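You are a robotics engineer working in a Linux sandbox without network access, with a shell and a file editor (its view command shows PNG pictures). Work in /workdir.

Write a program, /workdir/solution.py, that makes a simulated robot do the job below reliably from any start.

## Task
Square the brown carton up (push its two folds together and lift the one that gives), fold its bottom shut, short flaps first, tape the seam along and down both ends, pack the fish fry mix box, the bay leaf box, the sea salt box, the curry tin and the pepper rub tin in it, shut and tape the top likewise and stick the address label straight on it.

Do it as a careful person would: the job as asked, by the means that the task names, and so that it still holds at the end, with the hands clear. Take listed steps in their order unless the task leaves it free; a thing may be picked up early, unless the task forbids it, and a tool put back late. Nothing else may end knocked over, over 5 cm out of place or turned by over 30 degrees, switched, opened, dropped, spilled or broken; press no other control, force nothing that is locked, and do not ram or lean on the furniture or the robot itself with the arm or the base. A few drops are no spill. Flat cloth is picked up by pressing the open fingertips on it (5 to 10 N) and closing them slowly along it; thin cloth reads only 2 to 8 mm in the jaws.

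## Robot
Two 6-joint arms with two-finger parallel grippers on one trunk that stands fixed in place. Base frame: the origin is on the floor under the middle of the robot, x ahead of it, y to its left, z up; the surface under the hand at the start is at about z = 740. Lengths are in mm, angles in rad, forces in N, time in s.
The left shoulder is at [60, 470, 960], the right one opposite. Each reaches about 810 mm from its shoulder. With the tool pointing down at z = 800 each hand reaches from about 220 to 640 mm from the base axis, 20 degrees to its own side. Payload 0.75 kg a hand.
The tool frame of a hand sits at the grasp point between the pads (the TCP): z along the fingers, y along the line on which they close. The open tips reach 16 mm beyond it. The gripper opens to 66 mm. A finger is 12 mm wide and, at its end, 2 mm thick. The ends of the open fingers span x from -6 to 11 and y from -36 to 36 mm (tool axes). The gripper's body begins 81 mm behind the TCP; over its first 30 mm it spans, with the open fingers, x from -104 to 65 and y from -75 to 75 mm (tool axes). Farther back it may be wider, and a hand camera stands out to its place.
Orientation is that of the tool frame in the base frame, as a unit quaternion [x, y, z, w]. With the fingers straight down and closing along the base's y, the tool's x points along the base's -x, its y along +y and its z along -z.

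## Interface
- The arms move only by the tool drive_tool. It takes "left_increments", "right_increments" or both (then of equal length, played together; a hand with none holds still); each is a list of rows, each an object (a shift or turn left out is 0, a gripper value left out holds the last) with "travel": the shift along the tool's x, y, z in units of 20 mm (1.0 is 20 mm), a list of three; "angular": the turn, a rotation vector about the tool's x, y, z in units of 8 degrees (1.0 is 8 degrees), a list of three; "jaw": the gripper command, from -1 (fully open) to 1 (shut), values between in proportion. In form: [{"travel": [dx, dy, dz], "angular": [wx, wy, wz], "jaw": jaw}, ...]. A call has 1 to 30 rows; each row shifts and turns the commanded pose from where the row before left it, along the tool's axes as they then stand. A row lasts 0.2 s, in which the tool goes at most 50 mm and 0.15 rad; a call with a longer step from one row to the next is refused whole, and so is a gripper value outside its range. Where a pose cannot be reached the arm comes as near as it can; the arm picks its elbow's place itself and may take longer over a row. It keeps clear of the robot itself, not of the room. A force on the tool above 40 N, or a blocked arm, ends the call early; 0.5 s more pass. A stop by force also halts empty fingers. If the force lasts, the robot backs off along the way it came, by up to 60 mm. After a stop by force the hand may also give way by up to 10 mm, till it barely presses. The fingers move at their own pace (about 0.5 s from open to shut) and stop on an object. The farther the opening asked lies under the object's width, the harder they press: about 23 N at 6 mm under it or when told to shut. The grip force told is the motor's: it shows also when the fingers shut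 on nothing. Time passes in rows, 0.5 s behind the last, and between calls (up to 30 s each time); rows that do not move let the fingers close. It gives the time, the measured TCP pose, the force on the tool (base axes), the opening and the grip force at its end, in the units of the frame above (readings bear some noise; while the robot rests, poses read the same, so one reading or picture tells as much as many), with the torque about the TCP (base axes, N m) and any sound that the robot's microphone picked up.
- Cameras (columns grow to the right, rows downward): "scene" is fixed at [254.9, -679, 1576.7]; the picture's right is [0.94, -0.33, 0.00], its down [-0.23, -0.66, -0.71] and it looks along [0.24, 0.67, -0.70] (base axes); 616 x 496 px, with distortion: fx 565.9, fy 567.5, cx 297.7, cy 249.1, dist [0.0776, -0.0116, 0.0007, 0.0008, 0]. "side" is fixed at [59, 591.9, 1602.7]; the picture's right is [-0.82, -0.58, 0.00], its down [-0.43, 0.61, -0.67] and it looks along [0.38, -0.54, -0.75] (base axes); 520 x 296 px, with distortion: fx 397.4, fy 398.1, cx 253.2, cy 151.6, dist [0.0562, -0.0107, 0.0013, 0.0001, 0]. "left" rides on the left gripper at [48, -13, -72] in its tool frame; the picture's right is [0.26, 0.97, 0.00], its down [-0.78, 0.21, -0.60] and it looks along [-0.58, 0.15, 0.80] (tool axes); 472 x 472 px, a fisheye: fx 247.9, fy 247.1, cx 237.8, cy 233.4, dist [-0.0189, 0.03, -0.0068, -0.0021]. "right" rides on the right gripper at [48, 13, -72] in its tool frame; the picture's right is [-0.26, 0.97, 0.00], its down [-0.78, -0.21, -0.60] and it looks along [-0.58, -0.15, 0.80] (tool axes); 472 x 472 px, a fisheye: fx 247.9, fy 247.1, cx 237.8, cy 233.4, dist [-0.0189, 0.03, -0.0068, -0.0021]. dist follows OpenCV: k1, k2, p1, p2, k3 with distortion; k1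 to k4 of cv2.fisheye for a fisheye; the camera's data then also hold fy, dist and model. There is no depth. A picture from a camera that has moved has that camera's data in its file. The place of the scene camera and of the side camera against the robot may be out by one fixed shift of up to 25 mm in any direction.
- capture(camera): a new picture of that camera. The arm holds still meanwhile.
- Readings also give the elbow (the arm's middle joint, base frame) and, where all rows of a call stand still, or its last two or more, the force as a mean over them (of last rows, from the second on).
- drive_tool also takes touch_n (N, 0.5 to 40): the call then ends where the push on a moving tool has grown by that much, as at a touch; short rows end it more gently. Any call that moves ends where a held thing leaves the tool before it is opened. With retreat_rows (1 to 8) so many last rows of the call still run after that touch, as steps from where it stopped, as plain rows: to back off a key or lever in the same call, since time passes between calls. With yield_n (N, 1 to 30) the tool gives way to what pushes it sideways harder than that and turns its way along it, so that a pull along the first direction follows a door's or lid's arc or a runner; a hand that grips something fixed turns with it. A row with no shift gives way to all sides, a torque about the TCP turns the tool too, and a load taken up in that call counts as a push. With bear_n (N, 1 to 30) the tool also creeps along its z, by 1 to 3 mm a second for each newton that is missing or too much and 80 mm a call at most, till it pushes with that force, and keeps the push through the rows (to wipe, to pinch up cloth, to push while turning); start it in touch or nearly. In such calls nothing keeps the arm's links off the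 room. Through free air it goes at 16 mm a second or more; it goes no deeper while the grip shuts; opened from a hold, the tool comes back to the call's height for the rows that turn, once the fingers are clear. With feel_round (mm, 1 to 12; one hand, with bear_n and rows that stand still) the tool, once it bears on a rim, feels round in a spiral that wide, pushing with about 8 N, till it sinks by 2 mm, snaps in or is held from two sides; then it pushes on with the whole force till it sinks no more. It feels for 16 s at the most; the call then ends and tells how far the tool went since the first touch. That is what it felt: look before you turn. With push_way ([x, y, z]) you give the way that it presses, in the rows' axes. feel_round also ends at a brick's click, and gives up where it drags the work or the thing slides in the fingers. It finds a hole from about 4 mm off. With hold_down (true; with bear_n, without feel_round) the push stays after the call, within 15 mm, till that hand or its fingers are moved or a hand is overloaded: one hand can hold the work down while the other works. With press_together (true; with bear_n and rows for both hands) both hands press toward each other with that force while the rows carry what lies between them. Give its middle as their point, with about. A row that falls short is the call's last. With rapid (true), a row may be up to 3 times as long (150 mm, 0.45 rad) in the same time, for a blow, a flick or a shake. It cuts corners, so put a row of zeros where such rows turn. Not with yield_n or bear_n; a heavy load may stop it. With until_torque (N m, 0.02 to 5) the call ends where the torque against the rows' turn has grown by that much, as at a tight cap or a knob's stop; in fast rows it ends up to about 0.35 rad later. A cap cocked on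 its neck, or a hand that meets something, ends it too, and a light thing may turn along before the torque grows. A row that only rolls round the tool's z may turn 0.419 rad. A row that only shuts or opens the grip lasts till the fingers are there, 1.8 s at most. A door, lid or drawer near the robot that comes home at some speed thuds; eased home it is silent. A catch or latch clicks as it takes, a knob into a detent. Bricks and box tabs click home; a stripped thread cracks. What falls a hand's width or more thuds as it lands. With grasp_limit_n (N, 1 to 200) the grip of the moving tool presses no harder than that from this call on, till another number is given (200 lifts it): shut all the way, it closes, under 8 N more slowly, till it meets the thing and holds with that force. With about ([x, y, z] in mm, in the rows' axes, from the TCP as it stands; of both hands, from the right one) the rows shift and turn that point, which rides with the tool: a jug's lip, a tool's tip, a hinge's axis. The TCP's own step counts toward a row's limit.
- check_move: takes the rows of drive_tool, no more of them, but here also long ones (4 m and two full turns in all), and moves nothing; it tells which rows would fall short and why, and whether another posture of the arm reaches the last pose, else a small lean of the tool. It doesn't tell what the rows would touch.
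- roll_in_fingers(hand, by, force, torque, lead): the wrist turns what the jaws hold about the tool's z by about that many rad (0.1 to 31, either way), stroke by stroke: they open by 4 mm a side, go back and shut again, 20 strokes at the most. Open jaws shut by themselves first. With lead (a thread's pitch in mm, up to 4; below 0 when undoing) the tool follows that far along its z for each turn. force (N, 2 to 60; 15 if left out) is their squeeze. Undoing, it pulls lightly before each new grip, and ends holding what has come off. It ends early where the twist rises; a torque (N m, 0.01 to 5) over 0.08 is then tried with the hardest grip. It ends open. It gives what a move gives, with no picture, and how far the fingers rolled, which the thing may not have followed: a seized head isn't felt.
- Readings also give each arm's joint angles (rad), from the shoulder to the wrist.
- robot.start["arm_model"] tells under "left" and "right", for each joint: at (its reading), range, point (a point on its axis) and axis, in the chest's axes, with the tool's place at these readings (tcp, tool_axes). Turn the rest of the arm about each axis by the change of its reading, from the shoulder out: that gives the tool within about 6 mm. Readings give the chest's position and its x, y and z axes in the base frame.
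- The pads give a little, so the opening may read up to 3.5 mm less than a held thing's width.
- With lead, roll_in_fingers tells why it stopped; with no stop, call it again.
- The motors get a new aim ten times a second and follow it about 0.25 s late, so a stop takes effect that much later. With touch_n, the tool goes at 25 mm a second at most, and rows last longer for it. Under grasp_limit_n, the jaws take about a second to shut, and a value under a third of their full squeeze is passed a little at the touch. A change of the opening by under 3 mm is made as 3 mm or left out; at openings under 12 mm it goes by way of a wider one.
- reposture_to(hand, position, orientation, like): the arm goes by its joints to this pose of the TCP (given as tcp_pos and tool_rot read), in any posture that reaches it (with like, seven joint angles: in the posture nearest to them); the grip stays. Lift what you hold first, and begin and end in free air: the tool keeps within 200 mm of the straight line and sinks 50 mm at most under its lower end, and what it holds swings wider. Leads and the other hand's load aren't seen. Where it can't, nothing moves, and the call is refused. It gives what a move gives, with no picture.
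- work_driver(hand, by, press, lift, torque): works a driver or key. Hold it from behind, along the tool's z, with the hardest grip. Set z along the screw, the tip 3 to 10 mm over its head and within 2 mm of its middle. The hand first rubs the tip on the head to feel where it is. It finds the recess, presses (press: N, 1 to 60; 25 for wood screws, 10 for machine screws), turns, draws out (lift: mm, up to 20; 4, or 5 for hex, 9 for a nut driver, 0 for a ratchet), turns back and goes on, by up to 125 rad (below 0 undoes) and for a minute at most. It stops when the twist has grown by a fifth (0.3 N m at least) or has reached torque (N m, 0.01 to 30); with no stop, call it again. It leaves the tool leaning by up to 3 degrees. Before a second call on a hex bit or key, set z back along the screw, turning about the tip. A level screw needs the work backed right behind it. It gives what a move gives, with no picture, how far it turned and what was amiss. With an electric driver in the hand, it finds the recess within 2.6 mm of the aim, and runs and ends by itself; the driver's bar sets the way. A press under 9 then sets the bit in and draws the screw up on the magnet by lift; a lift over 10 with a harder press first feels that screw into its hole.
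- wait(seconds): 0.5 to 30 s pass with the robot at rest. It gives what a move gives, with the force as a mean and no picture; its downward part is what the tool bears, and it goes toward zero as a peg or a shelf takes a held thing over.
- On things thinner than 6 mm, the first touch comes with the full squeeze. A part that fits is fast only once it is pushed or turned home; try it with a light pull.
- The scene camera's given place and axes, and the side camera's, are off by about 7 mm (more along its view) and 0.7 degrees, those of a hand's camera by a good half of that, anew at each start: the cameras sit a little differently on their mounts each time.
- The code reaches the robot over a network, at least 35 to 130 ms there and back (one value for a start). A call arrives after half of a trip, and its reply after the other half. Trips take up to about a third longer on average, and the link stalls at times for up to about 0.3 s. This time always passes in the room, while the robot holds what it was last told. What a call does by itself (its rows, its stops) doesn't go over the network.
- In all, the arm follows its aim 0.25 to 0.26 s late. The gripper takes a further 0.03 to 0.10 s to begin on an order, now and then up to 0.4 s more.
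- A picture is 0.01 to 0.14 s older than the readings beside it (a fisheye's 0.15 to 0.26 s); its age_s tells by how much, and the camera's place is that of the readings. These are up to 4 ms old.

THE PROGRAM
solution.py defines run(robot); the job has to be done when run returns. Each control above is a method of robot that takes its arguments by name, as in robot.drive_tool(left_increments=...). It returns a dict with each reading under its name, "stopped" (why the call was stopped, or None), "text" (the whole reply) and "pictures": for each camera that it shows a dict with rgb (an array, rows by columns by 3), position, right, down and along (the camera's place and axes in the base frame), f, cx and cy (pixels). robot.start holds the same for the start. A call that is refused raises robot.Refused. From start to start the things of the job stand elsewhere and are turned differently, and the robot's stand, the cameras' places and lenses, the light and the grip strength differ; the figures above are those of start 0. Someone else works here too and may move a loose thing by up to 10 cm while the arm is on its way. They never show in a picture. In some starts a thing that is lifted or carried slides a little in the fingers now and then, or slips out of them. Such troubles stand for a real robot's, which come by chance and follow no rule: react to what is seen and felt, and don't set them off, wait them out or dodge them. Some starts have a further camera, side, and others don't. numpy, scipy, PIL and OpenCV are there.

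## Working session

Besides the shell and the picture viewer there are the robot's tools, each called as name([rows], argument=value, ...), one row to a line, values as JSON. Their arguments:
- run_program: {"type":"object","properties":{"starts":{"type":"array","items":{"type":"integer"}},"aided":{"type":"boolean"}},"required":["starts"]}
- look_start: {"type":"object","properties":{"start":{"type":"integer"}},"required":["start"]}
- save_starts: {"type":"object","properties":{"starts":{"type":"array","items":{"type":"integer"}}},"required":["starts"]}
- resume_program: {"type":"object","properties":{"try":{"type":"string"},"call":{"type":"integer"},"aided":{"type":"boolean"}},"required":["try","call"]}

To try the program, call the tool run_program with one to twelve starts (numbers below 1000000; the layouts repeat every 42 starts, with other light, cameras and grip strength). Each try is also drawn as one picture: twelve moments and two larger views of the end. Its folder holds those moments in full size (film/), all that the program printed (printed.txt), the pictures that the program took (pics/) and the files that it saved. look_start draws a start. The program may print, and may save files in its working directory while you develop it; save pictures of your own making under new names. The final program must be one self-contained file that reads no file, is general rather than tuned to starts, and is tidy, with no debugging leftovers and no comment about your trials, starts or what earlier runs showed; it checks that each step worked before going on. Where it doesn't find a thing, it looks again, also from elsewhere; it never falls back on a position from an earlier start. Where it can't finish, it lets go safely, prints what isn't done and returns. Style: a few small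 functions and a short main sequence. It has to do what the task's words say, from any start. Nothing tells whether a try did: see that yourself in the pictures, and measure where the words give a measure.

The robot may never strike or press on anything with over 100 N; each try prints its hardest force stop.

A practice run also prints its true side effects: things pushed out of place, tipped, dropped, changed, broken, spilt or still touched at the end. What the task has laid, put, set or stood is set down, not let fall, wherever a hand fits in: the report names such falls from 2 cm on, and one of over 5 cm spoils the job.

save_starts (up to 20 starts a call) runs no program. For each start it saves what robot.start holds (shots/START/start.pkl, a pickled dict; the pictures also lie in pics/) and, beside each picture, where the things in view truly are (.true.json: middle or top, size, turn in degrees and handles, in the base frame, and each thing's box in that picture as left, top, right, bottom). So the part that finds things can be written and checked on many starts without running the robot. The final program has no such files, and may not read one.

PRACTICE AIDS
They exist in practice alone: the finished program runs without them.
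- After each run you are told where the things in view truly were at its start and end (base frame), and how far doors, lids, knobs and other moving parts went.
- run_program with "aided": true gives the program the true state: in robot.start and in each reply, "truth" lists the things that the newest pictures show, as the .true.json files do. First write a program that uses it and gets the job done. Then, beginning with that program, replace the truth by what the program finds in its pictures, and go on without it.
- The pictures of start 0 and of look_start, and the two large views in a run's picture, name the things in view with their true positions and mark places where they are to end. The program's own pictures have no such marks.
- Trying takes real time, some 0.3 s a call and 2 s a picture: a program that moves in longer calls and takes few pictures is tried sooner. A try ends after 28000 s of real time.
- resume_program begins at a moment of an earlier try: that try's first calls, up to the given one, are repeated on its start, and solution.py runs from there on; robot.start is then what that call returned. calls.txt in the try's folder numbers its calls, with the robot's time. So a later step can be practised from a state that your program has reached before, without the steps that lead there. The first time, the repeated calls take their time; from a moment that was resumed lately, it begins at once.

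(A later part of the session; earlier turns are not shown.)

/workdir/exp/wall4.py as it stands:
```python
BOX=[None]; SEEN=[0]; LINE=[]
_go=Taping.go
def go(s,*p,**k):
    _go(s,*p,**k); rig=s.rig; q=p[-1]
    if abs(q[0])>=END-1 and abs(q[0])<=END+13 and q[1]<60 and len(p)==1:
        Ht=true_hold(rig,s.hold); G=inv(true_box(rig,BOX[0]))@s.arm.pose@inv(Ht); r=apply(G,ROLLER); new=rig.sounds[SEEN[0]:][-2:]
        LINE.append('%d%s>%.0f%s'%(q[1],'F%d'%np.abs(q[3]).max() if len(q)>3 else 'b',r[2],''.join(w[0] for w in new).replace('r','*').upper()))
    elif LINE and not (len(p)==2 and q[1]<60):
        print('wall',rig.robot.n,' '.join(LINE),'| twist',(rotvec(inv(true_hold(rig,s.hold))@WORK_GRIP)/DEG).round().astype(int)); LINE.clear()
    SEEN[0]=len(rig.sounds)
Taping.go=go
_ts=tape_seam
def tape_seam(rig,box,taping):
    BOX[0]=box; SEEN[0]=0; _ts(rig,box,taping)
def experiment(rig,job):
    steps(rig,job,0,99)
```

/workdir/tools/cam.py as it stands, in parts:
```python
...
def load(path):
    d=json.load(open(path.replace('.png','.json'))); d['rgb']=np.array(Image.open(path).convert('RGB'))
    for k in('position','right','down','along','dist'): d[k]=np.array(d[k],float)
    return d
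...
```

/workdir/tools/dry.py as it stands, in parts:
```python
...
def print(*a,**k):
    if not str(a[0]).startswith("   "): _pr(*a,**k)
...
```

```bash
cd /workdir
tail -32 runs/117_start334/out.txt | cut -c1-220; tail -25 runs/117_start334/calls.txt | tr '\n' ';'; python3 - <<'EOF'
import pickle,numpy as np
L=pickle.load(open('/workdir/runs/117_start334/log.pkl','rb'))
for n,name,r in L[-14:]:
    print(n,name,r['time_s'],r['right_tcp_pos'],r['right_joint angles'],r['right_contact_force'],r['right_opening'],r.get('stopped'))
EOF
```

```text
643 ! in stick_label>rub_down>swing>send C [451.4, -34.1, 792.0] -40.0 90 BBF=90 BTF=90 FBF=90 FTF=90 LTF=90 RBF=90
  [649] right hand out of reach, approached as far as the arm can: row 7 (row 7: the arm is stretched; short by 12.0 mm and 0.087 rad)
Trouble in sticking the label on: a pose is out of reach
649 ! in stick_label>place_box>find_box>find>looks>views_from>swing C [451.4, -34.1, 792.0] -40.0 90 BTF=90 FBF=90 FTF=90 LTF=90 LW=89 RTF=90
653 FAILED C [451.4, -34.1, 792.0] -40.0 90 BTF=90 FBF=90 FTF=90 LTF=90 LW=89 RTF=90
   line 1497, in stick_label
   line 1018, in place_box
   line 728, in find_box
   line 719, in find
   line 703, in looks
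   line 691, in views_from
   line 298, in swing
   line 1639, in _p
   line 270, in play
<run_path>.Failed: a pose is out of reach

During handling of the above exception, another exception occurred:

Traceback (most recent call last):
ValueError: min() iterable argument is empty

== CHECKPOINT end call 653 t 1032.4
   rss 208 cpu 102
min slack {'views_fromR': (0.12, 648), 'back_offR': (-0.11, 652)}
629 987.6 s drive_tool;630 988.5 s drive_tool;631 989.9 s drive_tool;632 993.2 s drive_tool;633 994.9 s drive_tool;634 999.0 s drive_tool;635 999.1 s capture;636 1000.9 s drive_tool;637 1001.8 s drive_tool;638 1002.6 s drive_tool;639 1003.5 s drive_tool;640 1004.3 s drive_tool;641 1007.6 s drive_tool;642 1009.5 s drive_tool;643 1012.5 s drive_tool;644 1017.6 s capture;645 1018.8 s drive_tool;646 1021.2 s drive_tool;647 1022.5 s drive_tool;648 1025.1 s drive_tool;649 1027.4 s drive_tool;650 1027.6 s capture;651 1028.9 s drive_tool;652 1031.1 s drive_tool;653 1032.4 s drive_tool;640 drive_tool 1004.3 [388.7, -148.9, 930.3] [0.422, 0.71, 0.0, 1.299, 0.935, 1.747, -0.642] [-0.2, -0.2, -3.8] 0.0 None
641 drive_tool 1007.6 [404.9, -155.3, 861.5] [0.396, 0.869, 0.0, 1.25, 0.913, 1.695, -0.747] [-8.1, -3.2, 3.4] 0.0 None
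642 drive_tool 1009.5 [406.0, -157.2, 863.4] [0.393, 0.869, 0.0, 1.243, 0.913, 1.705, -0.742] [-6.9, -2.1, 1.0] 20.0 None
643 drive_tool 1012.5 [453.4, -194.8, 912.1] [0.297, 0.909, 0.0, 0.988, 0.901, 1.911, -0.623] [-8.2, -1.6, -0.8] 20.0 NoneTraceback (most recent call last):
  File "<stdin>", line 4, in <module>
KeyError: 'time_s'
```

```bash
cd /workdir && grep -a "sights\|offset" runs/117_start255/out.txt | cut -c1-200; grep -ah "sights" runs/117_*/out.txt | tr '\n' ';'; echo; head -12 runs/117_start318/out.txt | cut -c1-330; sed -n 1,94p src/30_calibrate.py
```

```text
   sights [1, 1] [1.4 1.7]
   sights [1, 0] [3.]
   sights [5, 9] [0.6 0.6 0.8]
offset [-0.1 -4.   0. ] yaw -1.0 first guess off [ 3.3 27.6]
   sights [1, 1] [1.4 1.7];   sights [1, 0] [3.];   sights [5, 9] [0.6 0.6 0.8];   sights [9, 9] [0.5 0.5 0.7];   sights [8, 9] [0.5 0.5 0.6];   sights [8, 9] [0.6 0.6 0.7];   sights [9, 9] [0.6 0.6 0.7];   sights [9, 9] [0.7 0.8 0.8];   sights [7, 8] [0.6 0.7 0.7];   sights [8, 9] [0.8 0.8 0.8];   sights [8, 9] [0.6 0.7 0.7];   sights [8, 9] [0.8 0.8 0.9];
  [9] left hand out of reach, approached as far as the arm can: row 9 (row 9: joint 4 at its end (1 is at the shoulder); short by 3.0 mm and 0.017 rad)
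Trouble in looking round: a pose is out of reach
9 ! in look_round>calibrate>calibrate>views_from>swing C [445.0, -95.0, 742.0] -90.0 0 
   sights [7, 8] [0.6 0.7 0.7]
offset [-2.3 -4.   0. ] yaw -0.4 first guess off [25.8 12.2]
58 tape gun (461 -499 0)->(457 -502 -1) q[0.76, 0.7, 0.74] err [-1  2 -1]
== CHECKPOINT 0 looking round call 58 t 88.7
65 tape gun (457 -502 -1)->(457 -502 -1) q[0.75, 0.71, 0.68] err [-1  2 -1]
68 tape gun (457 -502 -1)->(458 -505 -1) q[0.97, 0.93, 0.93] err [ 0 -1 -1]
74 tape gun (458 -505 -1)->(463 -504 -0) q[0.84, 0.84, 0.76] err [5 0 0]
83 tape gun (457 -539 -49)->(452 -536 -50) q[0.77, 0.79, 0.75] err [ 1 -1 -1]
   still the flat carton 0.28 0.29 0

# ---------------------------------------------------------------- the flat carton and self-calibration

def flat_edges():
    """Points on the flat carton's top face: place, inward direction, and kind (0 rim, 1 slot, 2 crease)."""
    lines = []
    for s in (1, -1):
        lines += [((-110, s * 131.5, 6.9), (42, s * 131.5, 12.7), -s * Y, 0),
                  ((58, s * 135.5, 13.5), (282, s * 135.5, 13), -s * Y, 0),
                  ((287, s * 55, 12.5), (287, s * 130, 12.5), -X, 0),
                  ((-117, s * 55, 6.5), (-117, s * 125, 6.5), X, 0),
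                  ((50, s * 55, 13), (50, s * 125, 13), X, 1),
                  ((-110, s * 46.5, 6.9), (42, s * 46.5, 12.7), Y, 2),
                  ((58, s * 50.5, 13.5), (282, s * 50.5, 13), Y, 2)]
    points = np.vstack([np.linspace(a, b, 14) for a, b, _, _ in lines]) - 85 * X
    return points, np.repeat([line[2] for line in lines], 14, 0), np.repeat([line[3] for line in lines], 14)


def profiles(view, image, points, inward, along, reach):
    """An image sampled across edges: the profiles, their offsets, and the pixels with their normals."""
    pixels = view.project(points)
    tangent = view.project(points + along) - pixels
    tangent /= np.linalg.norm(tangent, axis=1, keepdims=True) + 1e-9
    normal = tangent[:, ::-1] * [-1, 1]
    normal *= np.where((normal * (view.project(points + inward) - pixels)).sum(1) < 0, -1, 1)[:, None]
    offsets = np.arange(-reach - 2, reach + 2.01, 0.25)
    across = pixels[:, None] + offsets[:, None] * normal[:, None]
    values = np.mean([sample(image, across + d * tangent[:, None]) for d in range(-2, 3)], axis=0)
    return values, offsets[8:-8], pixels, normal


def gripper_mask(view):
    """Where a picture is dull and grey, as the robot is."""
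    rgb = cv2.GaussianBlur(view.rgb, (0, 0), 1).astype(np.float32)
    dull = (rgb[..., 0] - rgb[..., 2] < 12) & (rgb[..., 1] < 150)
    return cv2.dilate(cv2.morphologyEx(dull.astype(np.uint8), cv2.MORPH_OPEN, np.ones((7, 7))), np.ones((9, 9)))


def sight_flat(view, flat, reach):
    """Camera pose relative to the flat carton, with the information matrix of (shift, turn), or None."""
    grey = cv2.GaussianBlur(view.rgb[..., :2].mean(-1).astype(np.float32), (0, 0), 0.7)
    hidden, (points, inward, kind) = gripper_mask(view), flat_edges()
    start, x = inv(flat) @ view.T, np.zeros(6)

    def camera(x):
        return view.moved(pose(start[:3, 3] + x[:3], rot(x[3:]) @ start[:3, :3]))

    card = np.median(sample(grey, camera(x).project(points + 25 * inward)))
    for reach in [r for r in (26, 22, 18, 12, 8, 4, 2.5, 2.5) if r <= reach]:
        values, offsets, pixels, normal = profiles(camera(x), grey, points, inward, np.cross(inward, Z), reach)
        step = (values[:, 12:-4] - values[:, 4:-12]) * ((values[:, 16:] > 0.75 * card) | (reach <= 4))
        line = (values[:, :-16] + values[:, 16:]) / 2 - values[:, 8:-8]
        score = np.where((kind == 0)[:, None], step, line)
        found = pixels + offsets[score.argmax(1), None] * normal
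        ok = (score.max(1) > np.where(kind == 2, 3, 18)) & view.inside(found) & ((kind == 0) | (reach <= 4))
        ok &= sample(hidden, found) == 0
        if ok.sum() < 20:
            return None
        fit = least_squares(
            lambda x: np.r_[((camera(x).project(points[ok]) - found[ok]) * normal[ok]).sum(1), x[:3] / 30, x[3:] / 0.1],
            x, loss="cauchy", f_scale=max(0.4, reach / 6), x_scale=[1, 1, 1, 0.003, 0.003, 0.003])
        x = fit.x
    if (abs(fit.fun) < 0.7).sum() < max(70, 0.7 * ok.sum()):
        return None
    return camera(x).T, fit.jac.T @ fit.jac


def solve_calibration(rig, sights, flat):
    """Fit both arms' terms and the flat carton's place to the sights. Returns the place and each sight's misfit."""
    n = len(SPREAD)
    floor = np.diag([0.7] * 3 + [0.1 * DEG] * 3) ** 2
    for _ in range(4):
        H = np.diag(np.r_[SPREAD, SPREAD, 100, 100, 1] ** -2.0)
        g = -H @ np.r_[rig.left.terms, rig.right.terms, 0, 0, 0]
        misfits = []
        for arm, view, relative, information in sights:
            view.recalibrate(arm)
            believed, seen = view.T, flat @ relative
            error = np.r_[(seen - believed)[:3, 3], rotvec(seen @ inv(believed))]
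            lever = np.block([[np.eye(3), -skew((believed - view.tool)[:3, 3])], [np.zeros((3, 3)), np.eye(3)]])
            A = np.zeros((6, 2 * n + 3))
            first = rig.arms.index(arm) * n
            A[:, first:first + n] = np.hstack([lever @ arm.basis(view.q), np.kron(np.eye(2), believed[:3, :3])])
            A[:2, -3:-1], A[:, -1] = -np.eye(2), -np.r_[np.cross(Z, (seen - flat)[:3, 3]), Z]
            B = np.kron(np.eye(2), flat[:3, :3])
            W = np.linalg.inv(B @ np.linalg.inv(information) @ B.T * 0.5 + floor)
            misfits.append(np.sqrt(error @ W @ error / 6))
            H, g = H + A.T @ W @ A, g + A.T @ W @ error
        step = np.linalg.solve(H, g)
        rig.left.terms, rig.right.terms = rig.left.terms + step[:n], rig.right.terms + step[n:2 * n]
        flat = placed(*(flat[:2, 3] + step[-3:-1]), yaw_of(flat) + step[-1])
    return flat, np.array(misfits)
```

```bash
cd /workdir && wc -l src/* && cat src/50_gun.py
```

```text
   92 src/00_geometry.py
  246 src/10_arm.py
   72 src/20_vision.py
  117 src/25_match.py
  131 src/30_calibrate.py
  139 src/35_find.py
  107 src/40_square.py
   80 src/45_flaps.py
   70 src/48_carry.py
  213 src/50_gun.py
  159 src/60_pack.py
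   80 src/70_label.py
   98 src/90_main.py
  157 src/dev.py
 1761 total


# ---------------------------------------------------------------- the tape gun
# Gun frame: x to the nose, z up along the roller while the gun lies on its side, origin on the table.

ROLLER, ROLLER_RADIUS = np.array([139.5, -47.5, 29.0]), 12.0
GUN_WEIGHT, GUN_CENTRE = 3.7, np.array([38.0, 14.0, 29.0])
TOP_GRIP = tool(np.array([-52, -14, 29.0]), -Z, Y)
WORK_GRIP = tool(np.array([-52, -14, 22.0]), (np.sin(42 * DEG), 0, -np.cos(42 * DEG)), -Y)
ROOF, END = 52.5 + ROLLER_RADIUS, 124 + ROLLER_RADIUS


def gun_rolled(lying, t):
    """The gun part t of the way from lying to standing on its roller, whose lower rim stays in place."""
    rim = ROLLER * (1, 1, 0) - ROLLER_RADIUS * Y
    return (lying @ pose(rim) @ turn(Z, -35 * DEG * t) @ turn(X, 90 * DEG * t)
            @ turn(Z, -35 * DEG * t, ROLLER_RADIUS * Y) @ pose(-rim))


def gun_upright(box, centre, pitch):
    """The gun with its roller's middle at `centre` of the box frame, trailing along the seam, handle up by `pitch`."""
    return box @ pose(centre, np.column_stack([-X, Z, Y])) @ turn(Z, -pitch * DEG) @ pose(-ROLLER)


def parking_place(arm, flat, gun):
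    """Where the gun is clear of the carton and lies right for the wrist."""
    x, y = np.clip(gun[0, 3], 425, 470), min(-465, apply(flat, (205, 0, 0))[1] - 150)
    return placed(x, y, np.arctan2(y - arm.shoulder[1], x - 150) - 36 * DEG)


def held_gun(rig, hold):
    return held(rig, rig.right, GUN, hold, (7, 1.5, 7, 2, 4, 2))


def grasp_gun(rig, guess, grip):
    """Take the lying gun by its handle. Returns where it lies."""
    arm = rig.right
    gun = close_in(rig, arm, GUN, guess, shift(40 * (grip is TOP_GRIP), 0, 200) @ grip, shift(z=60) @ grip, 56)
    rig.move({arm: gun @ grip}, 60)
    rig.settle({arm: gun @ grip})
    rig.grip({arm: 0})
    if not 17 < arm.opening < 28:
        raise Failed("the tape gun is not in the hand")
    return gun


def place_gun(rig, job, spot):
    """Find the gun, and slide it over the table to a spot unless it is about there."""
    arm = rig.right
    for _ in range(3):
        job.gun = find(rig, GUN, job.gun, [arm])
        if near(job.gun, spot, 25, 10):
            return
        gun = grasp_gun(rig, job.gun, TOP_GRIP)
        job.gun_places.append(gun)
        rig.move({arm: [shift(z=3) @ between(gun, spot, t) @ TOP_GRIP for t in np.linspace(0.2, 1, 5)]}, 80)
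        job.gun = spot
        rig.grip({arm: 56})
        rig.lift(200, arm)
    raise Failed("the tape gun does not get to its place")


def take_gun(rig, guess):
    """Roll the gun upright on the table, where its weight cannot twist it in the fingers, and lift it."""
    arm, gun = rig.right, grasp_gun(rig, guess, WORK_GRIP)
    hold = inv(gun) @ arm.pose
    rig.move({arm: [gun_rolled(gun, t) @ hold for t in np.linspace(0.1, 1, 10)]}, 120)
    rig.lift(120, arm)
    return held_gun(rig, hold)


def lay_gun(rig, hold, place):
    """Roll the gun down onto its side, which also undoes any swing about the closing line of the fingers."""
    def unswung(hold):
        return hold @ turn(Y, rotvec(inv(hold) @ WORK_GRIP)[1])

    arm = rig.right
    rig.swing({arm: shift(z=150) @ gun_rolled(place, 1) @ unswung(hold)})
    hold = unswung(held_gun(rig, hold))
    rig.move({arm: shift(z=25) @ gun_rolled(place, 1) @ hold})
    rig.move({arm: [shift(z=3) @ gun_rolled(place, t) @ hold for t in np.linspace(1, 0, 11)]}, 100)
    rig.grip({arm: 56})
    rig.lift(200, arm)


class Taping:
    """Steers the held gun's roller along the seam. Each stretch of tape that sticks is heard to rip off the roll.
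    The lane leans a little toward the far flap, as the gun and the box both yield the other way."""

    def __init__(self, rig, box, hold):
        self.rig, self.arm, self.hold = rig, rig.right, hold
        self.lane, self.bias = box @ placed(0, -5, -2 * DEG, 0), np.zeros(3)
        rig.sounds.clear()

    @property
    def roller(self):
        return apply(inv(self.lane) @ self.arm.pose @ inv(self.hold), ROLLER)

    @property
    def rips(self):
        return self.rig.sounds.count("rip")

    def goal(self, x, z, pitch, push=np.zeros(3)):
        """Near a limit of the arm, the gun is left as askew as it has come to sit in the hand."""
        def stance(hold):
            return shift(*(apply(gun, ROLLER) - apply(gun @ hold @ inv(self.hold), ROLLER))) @ gun @ hold

        gun = gun_upright(self.lane, self.bias + (x, 0, z), pitch)
        T = max((stance(between(self.hold, WORK_GRIP, t)) for t in (0, 0.5, 1)), key=lambda T: min(self.arm.slack(T), 0.15))
        T = self.arm.pressing(T, GUN_WEIGHT * Z, apply(gun, GUN_CENTRE))
        return self.arm.pressing(T, self.lane[:3, :3] @ push, apply(gun, ROLLER))

    def go(self, *places, speed=80):
        self.rig.move({self.arm: [self.goal(*place) for place in places]}, speed)

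    def hover(self, x, z, pitch):
        """Bring the roller down to a place in free air; learn how far the arm falls short there, and how the gun sits."""
        self.go((x, z + 24, pitch), (x, z, pitch))
        self.bias = np.clip(self.bias + (x, 0, z) - self.roller, -30, 30)
        self.hold = held_gun(self.rig, self.hold)

    def press(self, x, z, pitch, way, forces):
        """Push the roller on with growing force. Returns the force at which a stretch has stuck, or 0."""
        heard = self.rips
        for force in forces:
            self.go((x, z, pitch, force * way), speed=30)
            if self.rips > heard:
                self.rig.rest()
                return force
        return 0

    def feel_for(self, x, z, pitch, way, offsets):
        """Come from free air and press at a place, then beside and below it, till a stretch sticks. Returns the force."""
        lane = self.lane
        for aside, lower in offsets:
            self.lane = lane @ shift(y=aside)
            self.hover(x - 12 * way[0], z - lower - 12 * way[2], pitch)
            if way[0] > 0:
                self.bias[2] = 0  # at the first wall the push itself takes up the lag in height
            force = self.press(x, z - lower, pitch, way, (3, 5, 7, 9))
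            if force:
                return force
        raise Failed("the tape does not stick")

    def find_wall(self, end, z, pitch):
        return self.feel_for(end * END, z, pitch, -end * X, ((0, 0), (-10, 0), (0, 6), (10, 0), (0, -6)))

    def find_seam(self, x):
        self.feel_for(x, ROOF, 90, -Z, ((0, 0), (-10, 0), (10, 0)))

    def slide_down(self, end, start, pitch, force):
        """Slide from an end wall's middle stretch just till the lowest sticks: below it lies the other seam's tape."""
        for z in range(start - 5, -15, -5):
            if self.press(end * END, z, pitch, -end * X, [force]):
                return self.go((end * (END + 12), z + 10, pitch), speed=50)
        raise Failed("the tape does not reach down the end")

    def up_first_wall(self):
        self.slide_down(-1, 24, 110, self.find_wall(-1, 24, 110) + 1)
        self.find_wall(-1, 42, 110)
        self.go((-END - 12, 42, 110), speed=50)

    def down_last_wall(self):
        force = self.find_wall(1, 50, 35) + 2
        self.go((END + 12, 50, 35), (END + 12, 36, 35), speed=50)
        self.press(END, 32, 35, -X, [force])
        self.slide_down(1, 32, 35, force)

    def along_roof(self, stretches):
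        """Roll over the middles of some stretches. One silent stretch has stuck with its neighbour; two are missed."""
        silent = False
        for x in stretches:
            missed, silent = silent, not self.press(x, ROOF, 90, -Z, (6, 8.5, 11))
            if missed and silent:
                self.find_seam(x - 12)
                self.press(x, ROOF, 90, -Z, [7])
                silent = False
            self.bias[:2] += 0.5 * ((x, 0) - self.roller[:2])
        self.go((x, ROOF + 18, 90), speed=50)

    def cut(self):
        """Tilt the blade against the tape and draw the gun away till the tape parts."""
        self.rig.sounds.clear()
        for place in ((175, 15, 45), (190, 45, 70), (195, 85, 80), (195, 125, 80), (195, 165, 80)):
            self.go(place)
            if "snap" in self.rig.sounds:
                return
        raise Failed("the tape is not cut")

    def leave(self):
        """Take the gun up and away from the box."""
        self.go((self.roller[0] * 0.8, 190, 85), (-100, 190, 90), speed=150)


def tape_seam(rig, box, taping):
    """Run the tape up one end wall, along the seam and down the other, while the left hand holds the box."""
    left = rig.left
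    rig.swing({rig.right: taping.goal(-170, 88, 106)})
    taping.up_first_wall()
    taping.go((-146, 78, 100))
    taping.find_seam(-110)
    taping.along_roof(range(-90, -10, 20))
    rig.lift(60, left, speed=60)
    rig.swing({left: shift(z=60) @ beside_seam(box, left, 0)}, {left: 0})
    rig.move({left: [shift(z=20) @ beside_seam(box, left, 0), beside_seam(box, left, 9)]}, 80)
    taping.along_roof(range(-10, 130, 20))
    taping.go((135, 82, 60), (150, 65, 35))
    taping.down_last_wall()
    whole = "snap" not in rig.sounds and taping.rips >= 15
    print("   silent", "snap" in rig.sounds, taping.rips, np.round((inv(box) @ taping.lane)[1, 3]))
    taping.cut()
    if not whole:
        raise Failed("the tape is not stuck all along the seam")
```

```bash
cd /workdir && cat src/10_arm.py && cat src/90_main.py
```

```text
# ---------------------------------------------------------------- arms

LOW = np.array([-3.054, -1.815, 0.035, -3.054, -1.833, -3.054])
HIGH = np.array([3.054, 1.222, 3.107, 3.054, 2.199, 3.054])
UPPER_ARM, ELBOW_SET, FOREARM, HAND = np.hypot(60, 300), np.arctan2(60, 300), 300.0, 199.7
REST = np.array([0.6, 0.4, 1.6, 0.0, 1.2, 0.0])
STIFFNESS = np.array([72, 130, 200, 41, 60, 20]) * 1000.0
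# Spread of the calibration terms: joint zeros, joint scales, droop, base shift and tilt, camera shift and tilt.
SPREAD = np.r_[np.array([0.6, 0.6, 0.6, 2, 2, 2]) * DEG, [0.5 * DEG] * 6, [0.2 * DEG] * 4,
               [3.0] * 3, [0.3 * DEG] * 3, 2.5, 2.5, 6.0, [0.4 * DEG] * 3]


class Arm:
    """One arm: kinematics, its calibration and the pose that it was last told."""

    def __init__(self, name, side, reply):
        self.name, self.side = name, side
        self.shoulder = np.array([60.0, 470.0 * side, 960.0])
        self.terms = np.zeros(len(SPREAD))
        self.update(reply)
        self.aim, self.shut = self.read, False

    def update(self, reply):
        def value(key):
            return np.array(reply[f"{self.name}_{key}"], float)
        self.read = pose(value("tcp_pos"), Rotation.from_quat(value("tool_rot")).as_matrix())
        self.q = np.delete(value("joint angles"), 2)
        self.force, self.opening = value("contact_force"), float(value("opening"))

    def chain(self, q):
        """Tool pose, and a point and the axis of each joint."""
        R, points, axes = np.eye(3), [self.shoulder], []
        links = ((0, 0, 0), (60, 0, 300), (0, 0, FOREARM), (0, 0, 0), (0, 0, 0), (0, 0, HAND))
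        roll = -self.side * Z
        for angle, axis, link in zip(q, (roll, Y, Y, roll, Y, roll), links):
            axes.append(R @ axis)
            R = R @ rot(axis * angle)
            points.append(points[-1] + R @ link)
        return pose(points[-1], R), np.array(points[:-1]), np.array(axes)

    def solve(self, T):
        """Joint angles for a tool pose, or None beyond the arm's reach."""
        w = T[:3, 3] - HAND * T[:3, 2] - self.shoulder
        c = (w @ w - UPPER_ARM ** 2 - FOREARM ** 2) / (2 * UPPER_ARM * FOREARM)
        if abs(c) > 1:
            return None
        yaw, bend = np.arctan2(w[1], w[0]), np.arccos(c)
        lean = np.arctan2(np.hypot(w[0], w[1]), w[2]) - np.arctan2(FOREARM * np.sin(bend), UPPER_ARM + FOREARM * c)
        M = (rot(Z * yaw) @ rot(Y * (lean + bend))).T @ T[:3, :3]
        return np.array([-self.side * yaw, lean - ELBOW_SET, bend + ELBOW_SET,
                         -self.side * np.arctan2(M[1, 2], M[0, 2]), np.arccos(np.clip(M[2, 2], -1, 1)),
                         -self.side * np.arctan2(M[2, 1], -M[2, 0])])

    def joints(self, T):
        q = self.solve(T)
        if q is None:
            raise Failed(f"the {self.name} arm cannot reach {np.round(T[:3, 3])}")
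        return q

    def slack(self, T):
        """How far (rad) a pose stays from joint limits, full stretch and a straight wrist."""
        q = self.solve(T)
        if q is None:
            return -1.0
        return min((q - LOW).min(), (HIGH - q).min(), q[2] - 0.4, q[4] - 0.2)

    def midway(self, first, last, t):
        """Tool pose part t of the way between two sets of joint angles, drawn onto the straight line."""
        q = first + t * (last - first)
        target = between(self.chain(first)[0], self.chain(last)[0], t)[:3, 3]
        for _ in range(3):
            T, points, axes = self.chain(q)
            J = np.cross(axes[:3], T[:3, 3] - points[:3])
            q[:3] += np.linalg.solve(J @ J.T + 60 ** 2 * np.eye(3), J @ (target - T[:3, 3]))
            q[2] = max(q[2], min(first[2], last[2], 0.6))
        return self.chain(q)[0]

    def basis(self, q):
        """Effect of each calibration term on the tool (shift at the TCP, turn), without the camera's terms."""
        T, points, axes = self.chain(q)
        J = np.vstack([np.cross(axes, T[:3, 3] - points).T, axes.T])
        masses = ((0.8, 0.3 * points[1] + 0.7 * points[2], 2), (0.75, (points[2] + points[3]) / 2, 4),
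                  (0.85, apply(T, (-8, 0, -115)), 6))
        load = np.array([sum(np.cross(p - points[j], -0.00981 * m * Z) @ axes[j] for m, p, n in masses if j < n)
                         for j in range(6)])
        base = np.block([[np.eye(3), -skew(T[:3, 3] - self.shoulder)], [np.zeros((3, 3)), np.eye(3)]])
        return np.hstack([J, J * (q - REST), (J * load)[:, 1:5], base])

    def corrected(self, read, q):
        """True tool pose for a pose that the motors read."""
        error = self.basis(q) @ self.terms[:-6]
        return pose(read[:3, 3] + error[:3], rot(error[3:]) @ read[:3, :3])

    def as_read(self, T):
        """Pose that the motors read when the tool truly is at T."""
        read = T
        for _ in range(2):
            error = self.basis(self.joints(read)) @ self.terms[:-6]
            read = pose(T[:3, 3] - error[:3], rot(-error[3:]) @ T[:3, :3])
        return read

    def pressing(self, T, force, at=None):
        """Goal at which the soft joints make the tool, held back at T, push with `force` (at a point, or its TCP)."""
        q = self.solve(T)
        if q is None:
            return T
        _, points, axes = self.chain(q)
        bend = np.cross(axes, (T[:3, 3] if at is None else at) - points) @ force / STIFFNESS
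        return pose(T[:3, 3] + bend @ np.cross(axes, T[:3, 3] - points), rot(bend @ axes) @ T[:3, :3])

    @property
    def pose(self):
        return self.corrected(self.read, self.q)

    @property
    def holding(self):
        return self.shut and self.opening > 10

    @property
    def goal(self):
        """True pose that belongs to the commanded one."""
        return self.corrected(self.aim, self.q)


def path(goals):
    """From a list of goals for each arm to a list for each arm."""
    return {arm: [goal[arm] for goal in goals] for arm in goals[0]}


def jaw_for(opening):
    return float(np.clip(1 - opening / 33.0, -1, 1))


class Rig:
    """The robot: moves in true poses of the base frame, and takes pictures."""

    def __init__(self, robot):
        self.robot, self.reply, self.sounds = robot, robot.start, []
        self.left, self.right = Arm("left", 1, robot.start), Arm("right", -1, robot.start)
        self.arms = (self.left, self.right)

    def note(self, reply):
        self.reply = reply
        self.sounds += re.findall("[a-z]+", str(reply.get("heard") or ""))
        for arm in self.arms:
            arm.update(reply)
        return reply["stopped"]

    def send(self, aims, openings, options):
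        rows = {}
        for arm, way in aims.items():
            steps = [inv(A) @ B for A, B in zip([arm.aim] + way, way)]
            rows[arm.name + "_increments"] = part = [
                {"travel": list(step[:3, 3] / 20), "angular": list(rotvec(step) / (8 * DEG))} for step in steps]
            if arm in openings:
                part[0]["jaw"] = jaw_for(openings[arm])
        try:
            reply = self.robot.drive_tool(**rows, **options)
        except self.robot.Refused as refusal:
            raise Failed(str(refusal))
        for arm, way in aims.items():
            arm.aim, arm.shut = way[-1], openings[arm] == 0 if arm in openings else arm.shut
        return self.note(reply)

    def play(self, aims, openings=None, **options):
        """Send one commanded pose per row for each arm in `aims`. Returns whether a touch ended it.
        It goes on where card has only slipped out from between open fingers."""
        while all(aims.values()):
            stopped, done = self.send({arm: way[:30] for arm, way in aims.items()}, openings or {}, options), 30
            told = {arm: arm.aim for arm in self.arms}
            if stopped or "out of reach" in self.reply["text"]:
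                for arm in self.arms if stopped else aims:
                    arm.aim = arm.read
                if stopped and "as was asked" in stopped:
                    return True
                if not stopped or "left the tool" not in stopped or getattr(self, re.search("left|right", stopped)[0]).shut:
                    raise Failed(stopped or "a pose is out of reach")
                done = int(re.search(r"\d+", stopped)[0])
                told.update({arm: way[done - 1] for arm, way in aims.items()})
                self.play({arm: [between(arm.aim, T, t) for t in (0.5, 1)] for arm, T in told.items()})
            aims = {arm: way[done:] for arm, way in aims.items()}
        return False

    def move(self, ways, speed=150, openings=None, **options):
        """Go straight through the waypoints of each arm (equally many), at `speed` mm/s at most."""
        ways = {arm: [arm.aim] + [arm.as_read(T) for T in (way if isinstance(way, list) else [way])]
                for arm, way in ways.items()}
        aims = {arm: [] for arm in ways}
        for k in range(1, len(next(iter(ways.values())))):
            gaps = np.max([gap(way[k - 1], way[k]) for way in ways.values()], axis=0)
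            count = int(np.ceil(max(gaps[0] / (0.2 * speed), gaps[1] / min(0.14, speed / 900), 1e-3)))
            for arm, way in ways.items():
                aims[arm] += [between(way[k - 1], way[k], (i + 1) / count) for i in range(count)]
        return self.play(aims, openings, **options)

    def swing(self, goals, openings=None):
        """Go straight to a pose of each arm while its wrist's joints turn evenly."""
        ends = {arm: (arm.joints(arm.aim), arm.joints(arm.as_read(T))) for arm, T in goals.items()}
        count = 2
        while count < 200:
            aims = {arm: [arm.midway(a, b, t) for t in np.linspace(0, 1, count + 1)] for arm, (a, b) in ends.items()}
            worst = np.max([gap(A, B) for way in aims.values() for A, B in zip(way, way[1:])], axis=0)
            need = max(worst[0] / 42, worst[1] / 0.14)
            if need <= 1:
                return self.play({arm: way[1:] for arm, way in aims.items()}, openings)
            count = int(count * need) + 1
        raise Failed("an arm finds no smooth way")

    def settle(self, goals, within=1.2):
        """Take out what friction and droop leave between the tools and their goals."""
        for _ in range(4):
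            aims = {}
            for arm, T in goals.items():
                off, angle = gap(arm.pose, T)
                if off > 26:
                    raise Failed(f"the {arm.name} hand is held back")
                if off > within or angle > 0.8 * DEG:
                    step = inv(arm.pose) @ T
                    aims[arm] = [arm.aim @ between(np.eye(4), step, min(0.9, 0.12 / angle))]
            if not aims:
                return
            self.play(aims)

    def lift(self, height, *arms, **options):
        self.move({arm: shift(z=height) @ arm.goal for arm in arms}, **options)

    def grip(self, openings, **options):
        return self.play({arm: [arm.aim] * 3 for arm in openings}, openings, **options)

    def rest(self):
        self.note(self.robot.wait(seconds=0.5))

    def look(self, arm):
        return View(self.robot.capture(camera=arm.name)["pictures"][arm.name], arm)

    def back_off(self):
        """Set down what a hand holds, and take the hands back and up."""
        for arm in self.arms:
            with suppress(Failed):
                if arm.holding:
                    self.lift(TABLE + 20 - arm.goal[2, 3], arm, speed=25, touch_n=8)
            with suppress(Failed):
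                self.grip({arm: 66} if arm.holding else {arm: arm.opening + 1})
                way = [shift(z=z) @ arm.goal @ shift(z=-40) for z in np.linspace(0, max(1040 - arm.goal[2, 3], 0), 6)]
                self.move({arm: list(takewhile(lambda T: arm.slack(T) > 0, way))}, 100)


# ---------------------------------------------------------------- the job
# Each step begins by looking, so that it can be begun again after a trouble.

def look_round(rig, job):
    job.flat = calibrate(rig, find_flat(rig, placed(400, -100, -90 * DEG)))
    front = apply(job.flat, (-85, 0, 0))[:2]
    job.spot = np.array([np.clip(front[0] + 70, 365, 415), -100])
    job.label = placed(*front + (260, -395), -88 * DEG)
    job.gun = find(rig, GUN, placed(*front + (18, -400), 0), [rig.right])
    job.parking = parking_place(rig.right, job.flat, job.gun)


def taping_spot(job):
    return placed(min(job.spot[0], 392), -142 if job.box[2, 3] > TOP_UP else -118, 144 * DEG, job.box[2, 3])


def square_up(rig, job):
    job.flat = find_flat(rig, job.flat)
    place_gun(rig, job, parking_place(rig.right, job.flat, job.gun))
    line, spot = find_flat(rig, job.flat) @ shift(y=GRIP_LINE), placed(*job.spot, -90 * DEG)
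    job.flat = clear_of_stand(line, spot)
    push = crack_open(rig, line, job.flat)
    stand_up(rig, job.flat, spot, push)
    job.folding_spot = placed(*job.spot, 95 * DEG, BOTTOM_UP)
    job.box = find_box(rig, job.folding_spot, OPEN)


def crease(rig, job):
    prefold(rig, place_box(rig, job, job.folding_spot, OPEN))


def fold(rig, job):
    fold_flaps(rig, place_box(rig, job, job.folding_spot, CREASED))
    job.box = check_flaps(rig, job.box, FOLDED, 15, rig.arms)


def tape(rig, job):
    place_gun(rig, job, job.parking)
    shut_long_flaps(rig, place_box(rig, job, taping_spot(job), FOLDED))
    job.box = check_flaps(rig, job.box, SHUT, 48, [rig.right])
    taping = Taping(rig, job.box, take_gun(rig, job.gun))
    try:
        tape_seam(rig, job.box, taping)
    finally:
        taping.leave()
        rig.lift(120, rig.left)
        lay_gun(rig, taping.hold, job.parking)
    job.box = check_flaps(rig, job.box, SHUT, 48, rig.arms)


def turn_over(rig, job):
    job.box = roll_over(rig, place_box(rig, job, taping_spot(job), SHUT), job.spot + (0, 20))
    job.folding_spot = PACKING_SPOT


def put_gun_back(rig, job):
    for home in job.gun_places[:1]:
        overlap = home[1, 3] + 240 - job.box[1, 3]
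        if overlap > 0:
            place_box(rig, job, shift(y=overlap + 30) @ job.box, SHUT)
        place_gun(rig, job, home)


STEPS = (("looking round", look_round),
         ("squaring the carton up", square_up),
         ("folding the short bottom flaps", crease),
         ("folding the long bottom flaps", fold),
         ("taping the bottom", tape),
         ("turning the carton over", turn_over),
         *((f"packing item {k + 1}", pack_next) for k in range(len(ITEMS))),
         ("folding the short top flaps", crease),
         ("folding the long top flaps", fold),
         ("taping the top", tape),
         ("sticking the label on", stick_label),
         ("putting the tape gun back", put_gun_back),
         ("checking the label", check_label))


def attempt(rig, job, name, step):
    for _ in range(5):
        try:
            step(rig, job)
            return True
        except Failed as trouble:
            print(f"Trouble in {name}: {trouble}")
            rig.back_off()
    return False


def run(robot):
    rig, job = Rig(robot), SimpleNamespace(gun_places=[], unpacked=list(ITEMS), places={})
    for k, (name, step) in enumerate(STEPS):
        if not attempt(rig, job, name, step):
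            print("Not done:", ", ".join(name for name, _ in STEPS[k:]))
            return
    print("The carton is packed, taped and labelled.")
```

```bash
cd /workdir && cat src/30_calibrate.py && cat src/70_label.py
```

```text
# ---------------------------------------------------------------- the flat carton and self-calibration

def flat_edges():
    """Points on the flat carton's top face: place, inward direction, and kind (0 rim, 1 slot, 2 crease)."""
    lines = []
    for s in (1, -1):
        lines += [((-110, s * 131.5, 6.9), (42, s * 131.5, 12.7), -s * Y, 0),
                  ((58, s * 135.5, 13.5), (282, s * 135.5, 13), -s * Y, 0),
                  ((287, s * 55, 12.5), (287, s * 130, 12.5), -X, 0),
                  ((-117, s * 55, 6.5), (-117, s * 125, 6.5), X, 0),
                  ((50, s * 55, 13), (50, s * 125, 13), X, 1),
                  ((-110, s * 46.5, 6.9), (42, s * 46.5, 12.7), Y, 2),
                  ((58, s * 50.5, 13.5), (282, s * 50.5, 13), Y, 2)]
    points = np.vstack([np.linspace(a, b, 14) for a, b, _, _ in lines]) - 85 * X
    return points, np.repeat([line[2] for line in lines], 14, 0), np.repeat([line[3] for line in lines], 14)


def profiles(view, image, points, inward, along, reach):
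    """An image sampled across edges: the profiles, their offsets, and the pixels with their normals."""
    pixels = view.project(points)
    tangent = view.project(points + along) - pixels
    tangent /= np.linalg.norm(tangent, axis=1, keepdims=True) + 1e-9
    normal = tangent[:, ::-1] * [-1, 1]
    normal *= np.where((normal * (view.project(points + inward) - pixels)).sum(1) < 0, -1, 1)[:, None]
    offsets = np.arange(-reach - 2, reach + 2.01, 0.25)
    across = pixels[:, None] + offsets[:, None] * normal[:, None]
    values = np.mean([sample(image, across + d * tangent[:, None]) for d in range(-2, 3)], axis=0)
    return values, offsets[8:-8], pixels, normal


def gripper_mask(view):
    """Where a picture is dull and grey, as the robot is."""
    rgb = cv2.GaussianBlur(view.rgb, (0, 0), 1).astype(np.float32)
    dull = (rgb[..., 0] - rgb[..., 2] < 12) & (rgb[..., 1] < 150)
    return cv2.dilate(cv2.morphologyEx(dull.astype(np.uint8), cv2.MORPH_OPEN, np.ones((7, 7))), np.ones((9, 9)))


def sight_flat(view, flat, reach):
    """Camera pose relative to the flat carton, with the information matrix of (shift, turn), or None."""
    grey = cv2.GaussianBlur(view.rgb[..., :2].mean(-1).astype(np.float32), (0, 0), 0.7)
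    hidden, (points, inward, kind) = gripper_mask(view), flat_edges()
    start, x = inv(flat) @ view.T, np.zeros(6)

    def camera(x):
        return view.moved(pose(start[:3, 3] + x[:3], rot(x[3:]) @ start[:3, :3]))

    card = np.median(sample(grey, camera(x).project(points + 25 * inward)))
    for reach in [r for r in (26, 22, 18, 12, 8, 4, 2.5, 2.5) if r <= reach]:
        values, offsets, pixels, normal = profiles(camera(x), grey, points, inward, np.cross(inward, Z), reach)
        step = (values[:, 12:-4] - values[:, 4:-12]) * ((values[:, 16:] > 0.75 * card) | (reach <= 4))
        line = (values[:, :-16] + values[:, 16:]) / 2 - values[:, 8:-8]
        score = np.where((kind == 0)[:, None], step, line)
        found = pixels + offsets[score.argmax(1), None] * normal
        ok = (score.max(1) > np.where(kind == 2, 3, 18)) & view.inside(found) & ((kind == 0) | (reach <= 4))
        ok &= sample(hidden, found) == 0
        if ok.sum() < 20:
            return None
        fit = least_squares(
            lambda x: np.r_[((camera(x).project(points[ok]) - found[ok]) * normal[ok]).sum(1), x[:3] / 30, x[3:] / 0.1],
            x, loss="cauchy", f_scale=max(0.4, reach / 6), x_scale=[1, 1, 1, 0.003, 0.003, 0.003])
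        x = fit.x
    if (abs(fit.fun) < 0.7).sum() < max(70, 0.7 * ok.sum()):
        return None
    return camera(x).T, fit.jac.T @ fit.jac


def solve_calibration(rig, sights, flat):
    """Fit both arms' terms and the flat carton's place to the sights. Returns the place and each sight's misfit."""
    n = len(SPREAD)
    floor = np.diag([0.7] * 3 + [0.1 * DEG] * 3) ** 2
    for _ in range(4):
        H = np.diag(np.r_[SPREAD, SPREAD, 100, 100, 1] ** -2.0)
        g = -H @ np.r_[rig.left.terms, rig.right.terms, 0, 0, 0]
        misfits = []
        for arm, view, relative, information in sights:
            view.recalibrate(arm)
            believed, seen = view.T, flat @ relative
            error = np.r_[(seen - believed)[:3, 3], rotvec(seen @ inv(believed))]
            lever = np.block([[np.eye(3), -skew((believed - view.tool)[:3, 3])], [np.zeros((3, 3)), np.eye(3)]])
            A = np.zeros((6, 2 * n + 3))
            first = rig.arms.index(arm) * n
            A[:, first:first + n] = np.hstack([lever @ arm.basis(view.q), np.kron(np.eye(2), believed[:3, :3])])
            A[:2, -3:-1], A[:, -1] = -np.eye(2), -np.r_[np.cross(Z, (seen - flat)[:3, 3]), Z]
            B = np.kron(np.eye(2), flat[:3, :3])
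            W = np.linalg.inv(B @ np.linalg.inv(information) @ B.T * 0.5 + floor)
            misfits.append(np.sqrt(error @ W @ error / 6))
            H, g = H + A.T @ W @ A, g + A.T @ W @ error
        step = np.linalg.solve(H, g)
        rig.left.terms, rig.right.terms = rig.left.terms + step[:n], rig.right.terms + step[n:2 * n]
        flat = placed(*(flat[:2, 3] + step[-3:-1]), yaw_of(flat) + step[-1])
    return flat, np.array(misfits)


def gaze(eye, target, roll, tilt=0.5):
    """Tool pose that aims the hand's camera from about `eye` at `target`; at roll 0 the camera is uppermost."""
    along = unit(np.subtract(target, eye))
    return tool(eye, along, np.cross(along, Z)) @ turn(Z, roll) @ turn(Y, tilt) @ shift(-48, 0, 72)


def calibration_poses(arm, target):
    """Varied poses, high over the table, from which the hand's camera sees the whole flat carton."""
    poses = []
    for x, y, z, roll in ((380, 200, 1130, 0), (330, 330, 1030, -50), (470, 260, 1050, -80), (430, 150, 1150, -130),
                          (300, 220, 1060, 40), (400, 310, 1000, 80), (470, 210, 1100, 120), (340, 150, 1130, 150),
                          (420, 250, 1020, 20), (300, 290, 1120, -20)):
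        eye = np.array([x, arm.side * y + 0.5 * target[1], z])
        poses.append(gaze(eye, target, arm.side * roll * DEG))
    return poses


def calibrate(rig, flat):
    """Find the arms' and cameras' errors from views of the flat carton. Returns the carton's place."""
    sights, misfits = [], []
    for k, poses in enumerate(zip(*[calibration_poses(arm, flat[:3, 3]) for arm in rig.arms])):
        for arm, view in views_from(rig, dict(zip(rig.arms, poses))).items():
            sight = sight_flat(view, flat, 26 if k < 3 else 12)
            if sight:
                view.tones = None
                sights.append((arm, view, *sight))
                flat, misfits = solve_calibration(rig, sights, flat)
    for _ in range(2):
        if len(sights) > 10 and max(misfits) > 4:
            del sights[np.argmax(misfits)]
            flat, misfits = solve_calibration(rig, sights, flat)
    print("   sights", [sum(sight[0] is arm for sight in sights) for arm in rig.arms], np.sort(misfits)[-3:].round(1))
    if min(sum(sight[0] is arm for sight in sights) for arm in rig.arms) < 5 or max(misfits) > 4:
        for arm in rig.arms:
            arm.terms = 0 * arm.terms
        raise Failed("the views of the flat carton do not agree")
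    return flat


# ---------------------------------------------------------------- the label
# Label frame: origin on the table under its middle, y from the end that overhangs the feeder to the other.

FEEDER, PINCH = 75.0, -39.0
LABEL = Shape([Face(FEEDER * Z, 38 * X, 57 * Y, WHITE)], "the address label", 0.55)
ON_BOX = placed(0, 43, -90 * DEG, 52.5 - FEEDER)


def pinching(label, grip, back=0.0, up=0.0, pitch=42.0):
    """Tool pose that holds the label's end, drawn back and up from a label's place."""
    return label @ shift(0, PINCH - back, FEEDER + up) @ turn(X, -pitch * DEG) @ grip


def label_grip(arm, label, place):
    """The grip that is easiest on the wrist both at the feeder and on the box."""
    def ease(grip):
        poses = [pinching(label, grip, *step) for step in ((0, 0), (70, 80), (130, 60), (130, 200))]
        return min(arm.slack(T) for T in poses + [pinching(place, grip, *step, 27) for step in ((-22, 85), (0, 10), (60, 60))])

    grips = [tool(np.zeros(3), heading((90 + swivel) * DEG), side * Z, (4, 0, 16))
             for swivel in range(-40, 41, 10) for side in (1, -1)]
    return max(grips, key=lambda grip: min(ease(grip), 0.35) + 0.2 * grip[1, 2])


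def peel_label(rig, guess, place):
    """Pinch the label's free end and draw it off the feeder. Returns the grip."""
    arm = rig.right
    label = find(rig, LABEL, guess, [arm])
    grip = label_grip(arm, label, place)
    label = close_in(rig, arm, LABEL, label, pinching(np.eye(4), grip, 70, 80), pinching(np.eye(4), grip, 32, 2), 36, 60)
    rig.move({arm: pinching(label, grip)}, 40)
    rig.settle({arm: pinching(label, grip)}, 1)
    rig.grip({arm: 0})
    rig.move({arm: [pinching(label, grip, *step) for step in ((5, 14), (40, 22), (80, 30), (130, 60))]}, 60)
    rig.move({arm: pinching(label, grip, 130, 200)})
    return grip


def lay_label(rig, job, grip):
    """Lay the hanging label far end first, and draw the lower finger out from under its near end."""
    def at(back, up):
        return pinching(job.box @ ON_BOX, grip, back, up, 27)

    arm = rig.right
    rig.swing({arm: at(-22, 130)})
    seen = lying([rig.look(rig.left)], box_shape(job.box, SHUT), job.box)
    if seen is not None and not near(seen, job.box, 15, 6):
        job.box = seen
    rig.move({arm: [at(-22, 130), at(-22, 85)]})
    rig.settle({arm: at(-22, 85)}, 1.5)
    rig.move({arm: [at(-22, 62), at(-10, 40), at(-2, 20), at(-2, 12)]}, 40)
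    rig.move({arm: [at(-2, 15), at(0, 20)]}, 12, {arm: 20})
    rig.move({arm: [at(15, 21), at(35, 26), at(60, 70)]}, 40)


def rub_down(rig, box):
    """Press the label on along its middle."""
    def dab(x, up, force):
        return arm.pressing(box @ fingertips(np.array([x, 43, 52.5 + up]), unit(Y - X), 55 * DEG, Z), -force * Z)

    arm = rig.right
    rig.swing({arm: dab(40, 90, 0)}, {arm: 0})
    for x in 40, 0, -40:
        rig.move({arm: [dab(x, 20, 0), dab(x, 0, 2), dab(x, 0, 8), dab(x, 0, 8), dab(x, 22, 0)]}, 60)
    rig.lift(100, arm)


def stick_label(rig, job):
    box = place_box(rig, job, taping_spot(job), SHUT)
    lay_label(rig, job, peel_label(rig, job.label, box @ ON_BOX))
    rub_down(rig, job.box)
    find(rig, LABEL, job.box @ ON_BOX, rig.arms)


def check_label(rig, job):
    place = find_box(rig, job.box, SHUT) @ ON_BOX
    if not near(find(rig, LABEL, place, rig.arms), place, 20, 7):
        raise Failed("the label is not straight on the box")
```

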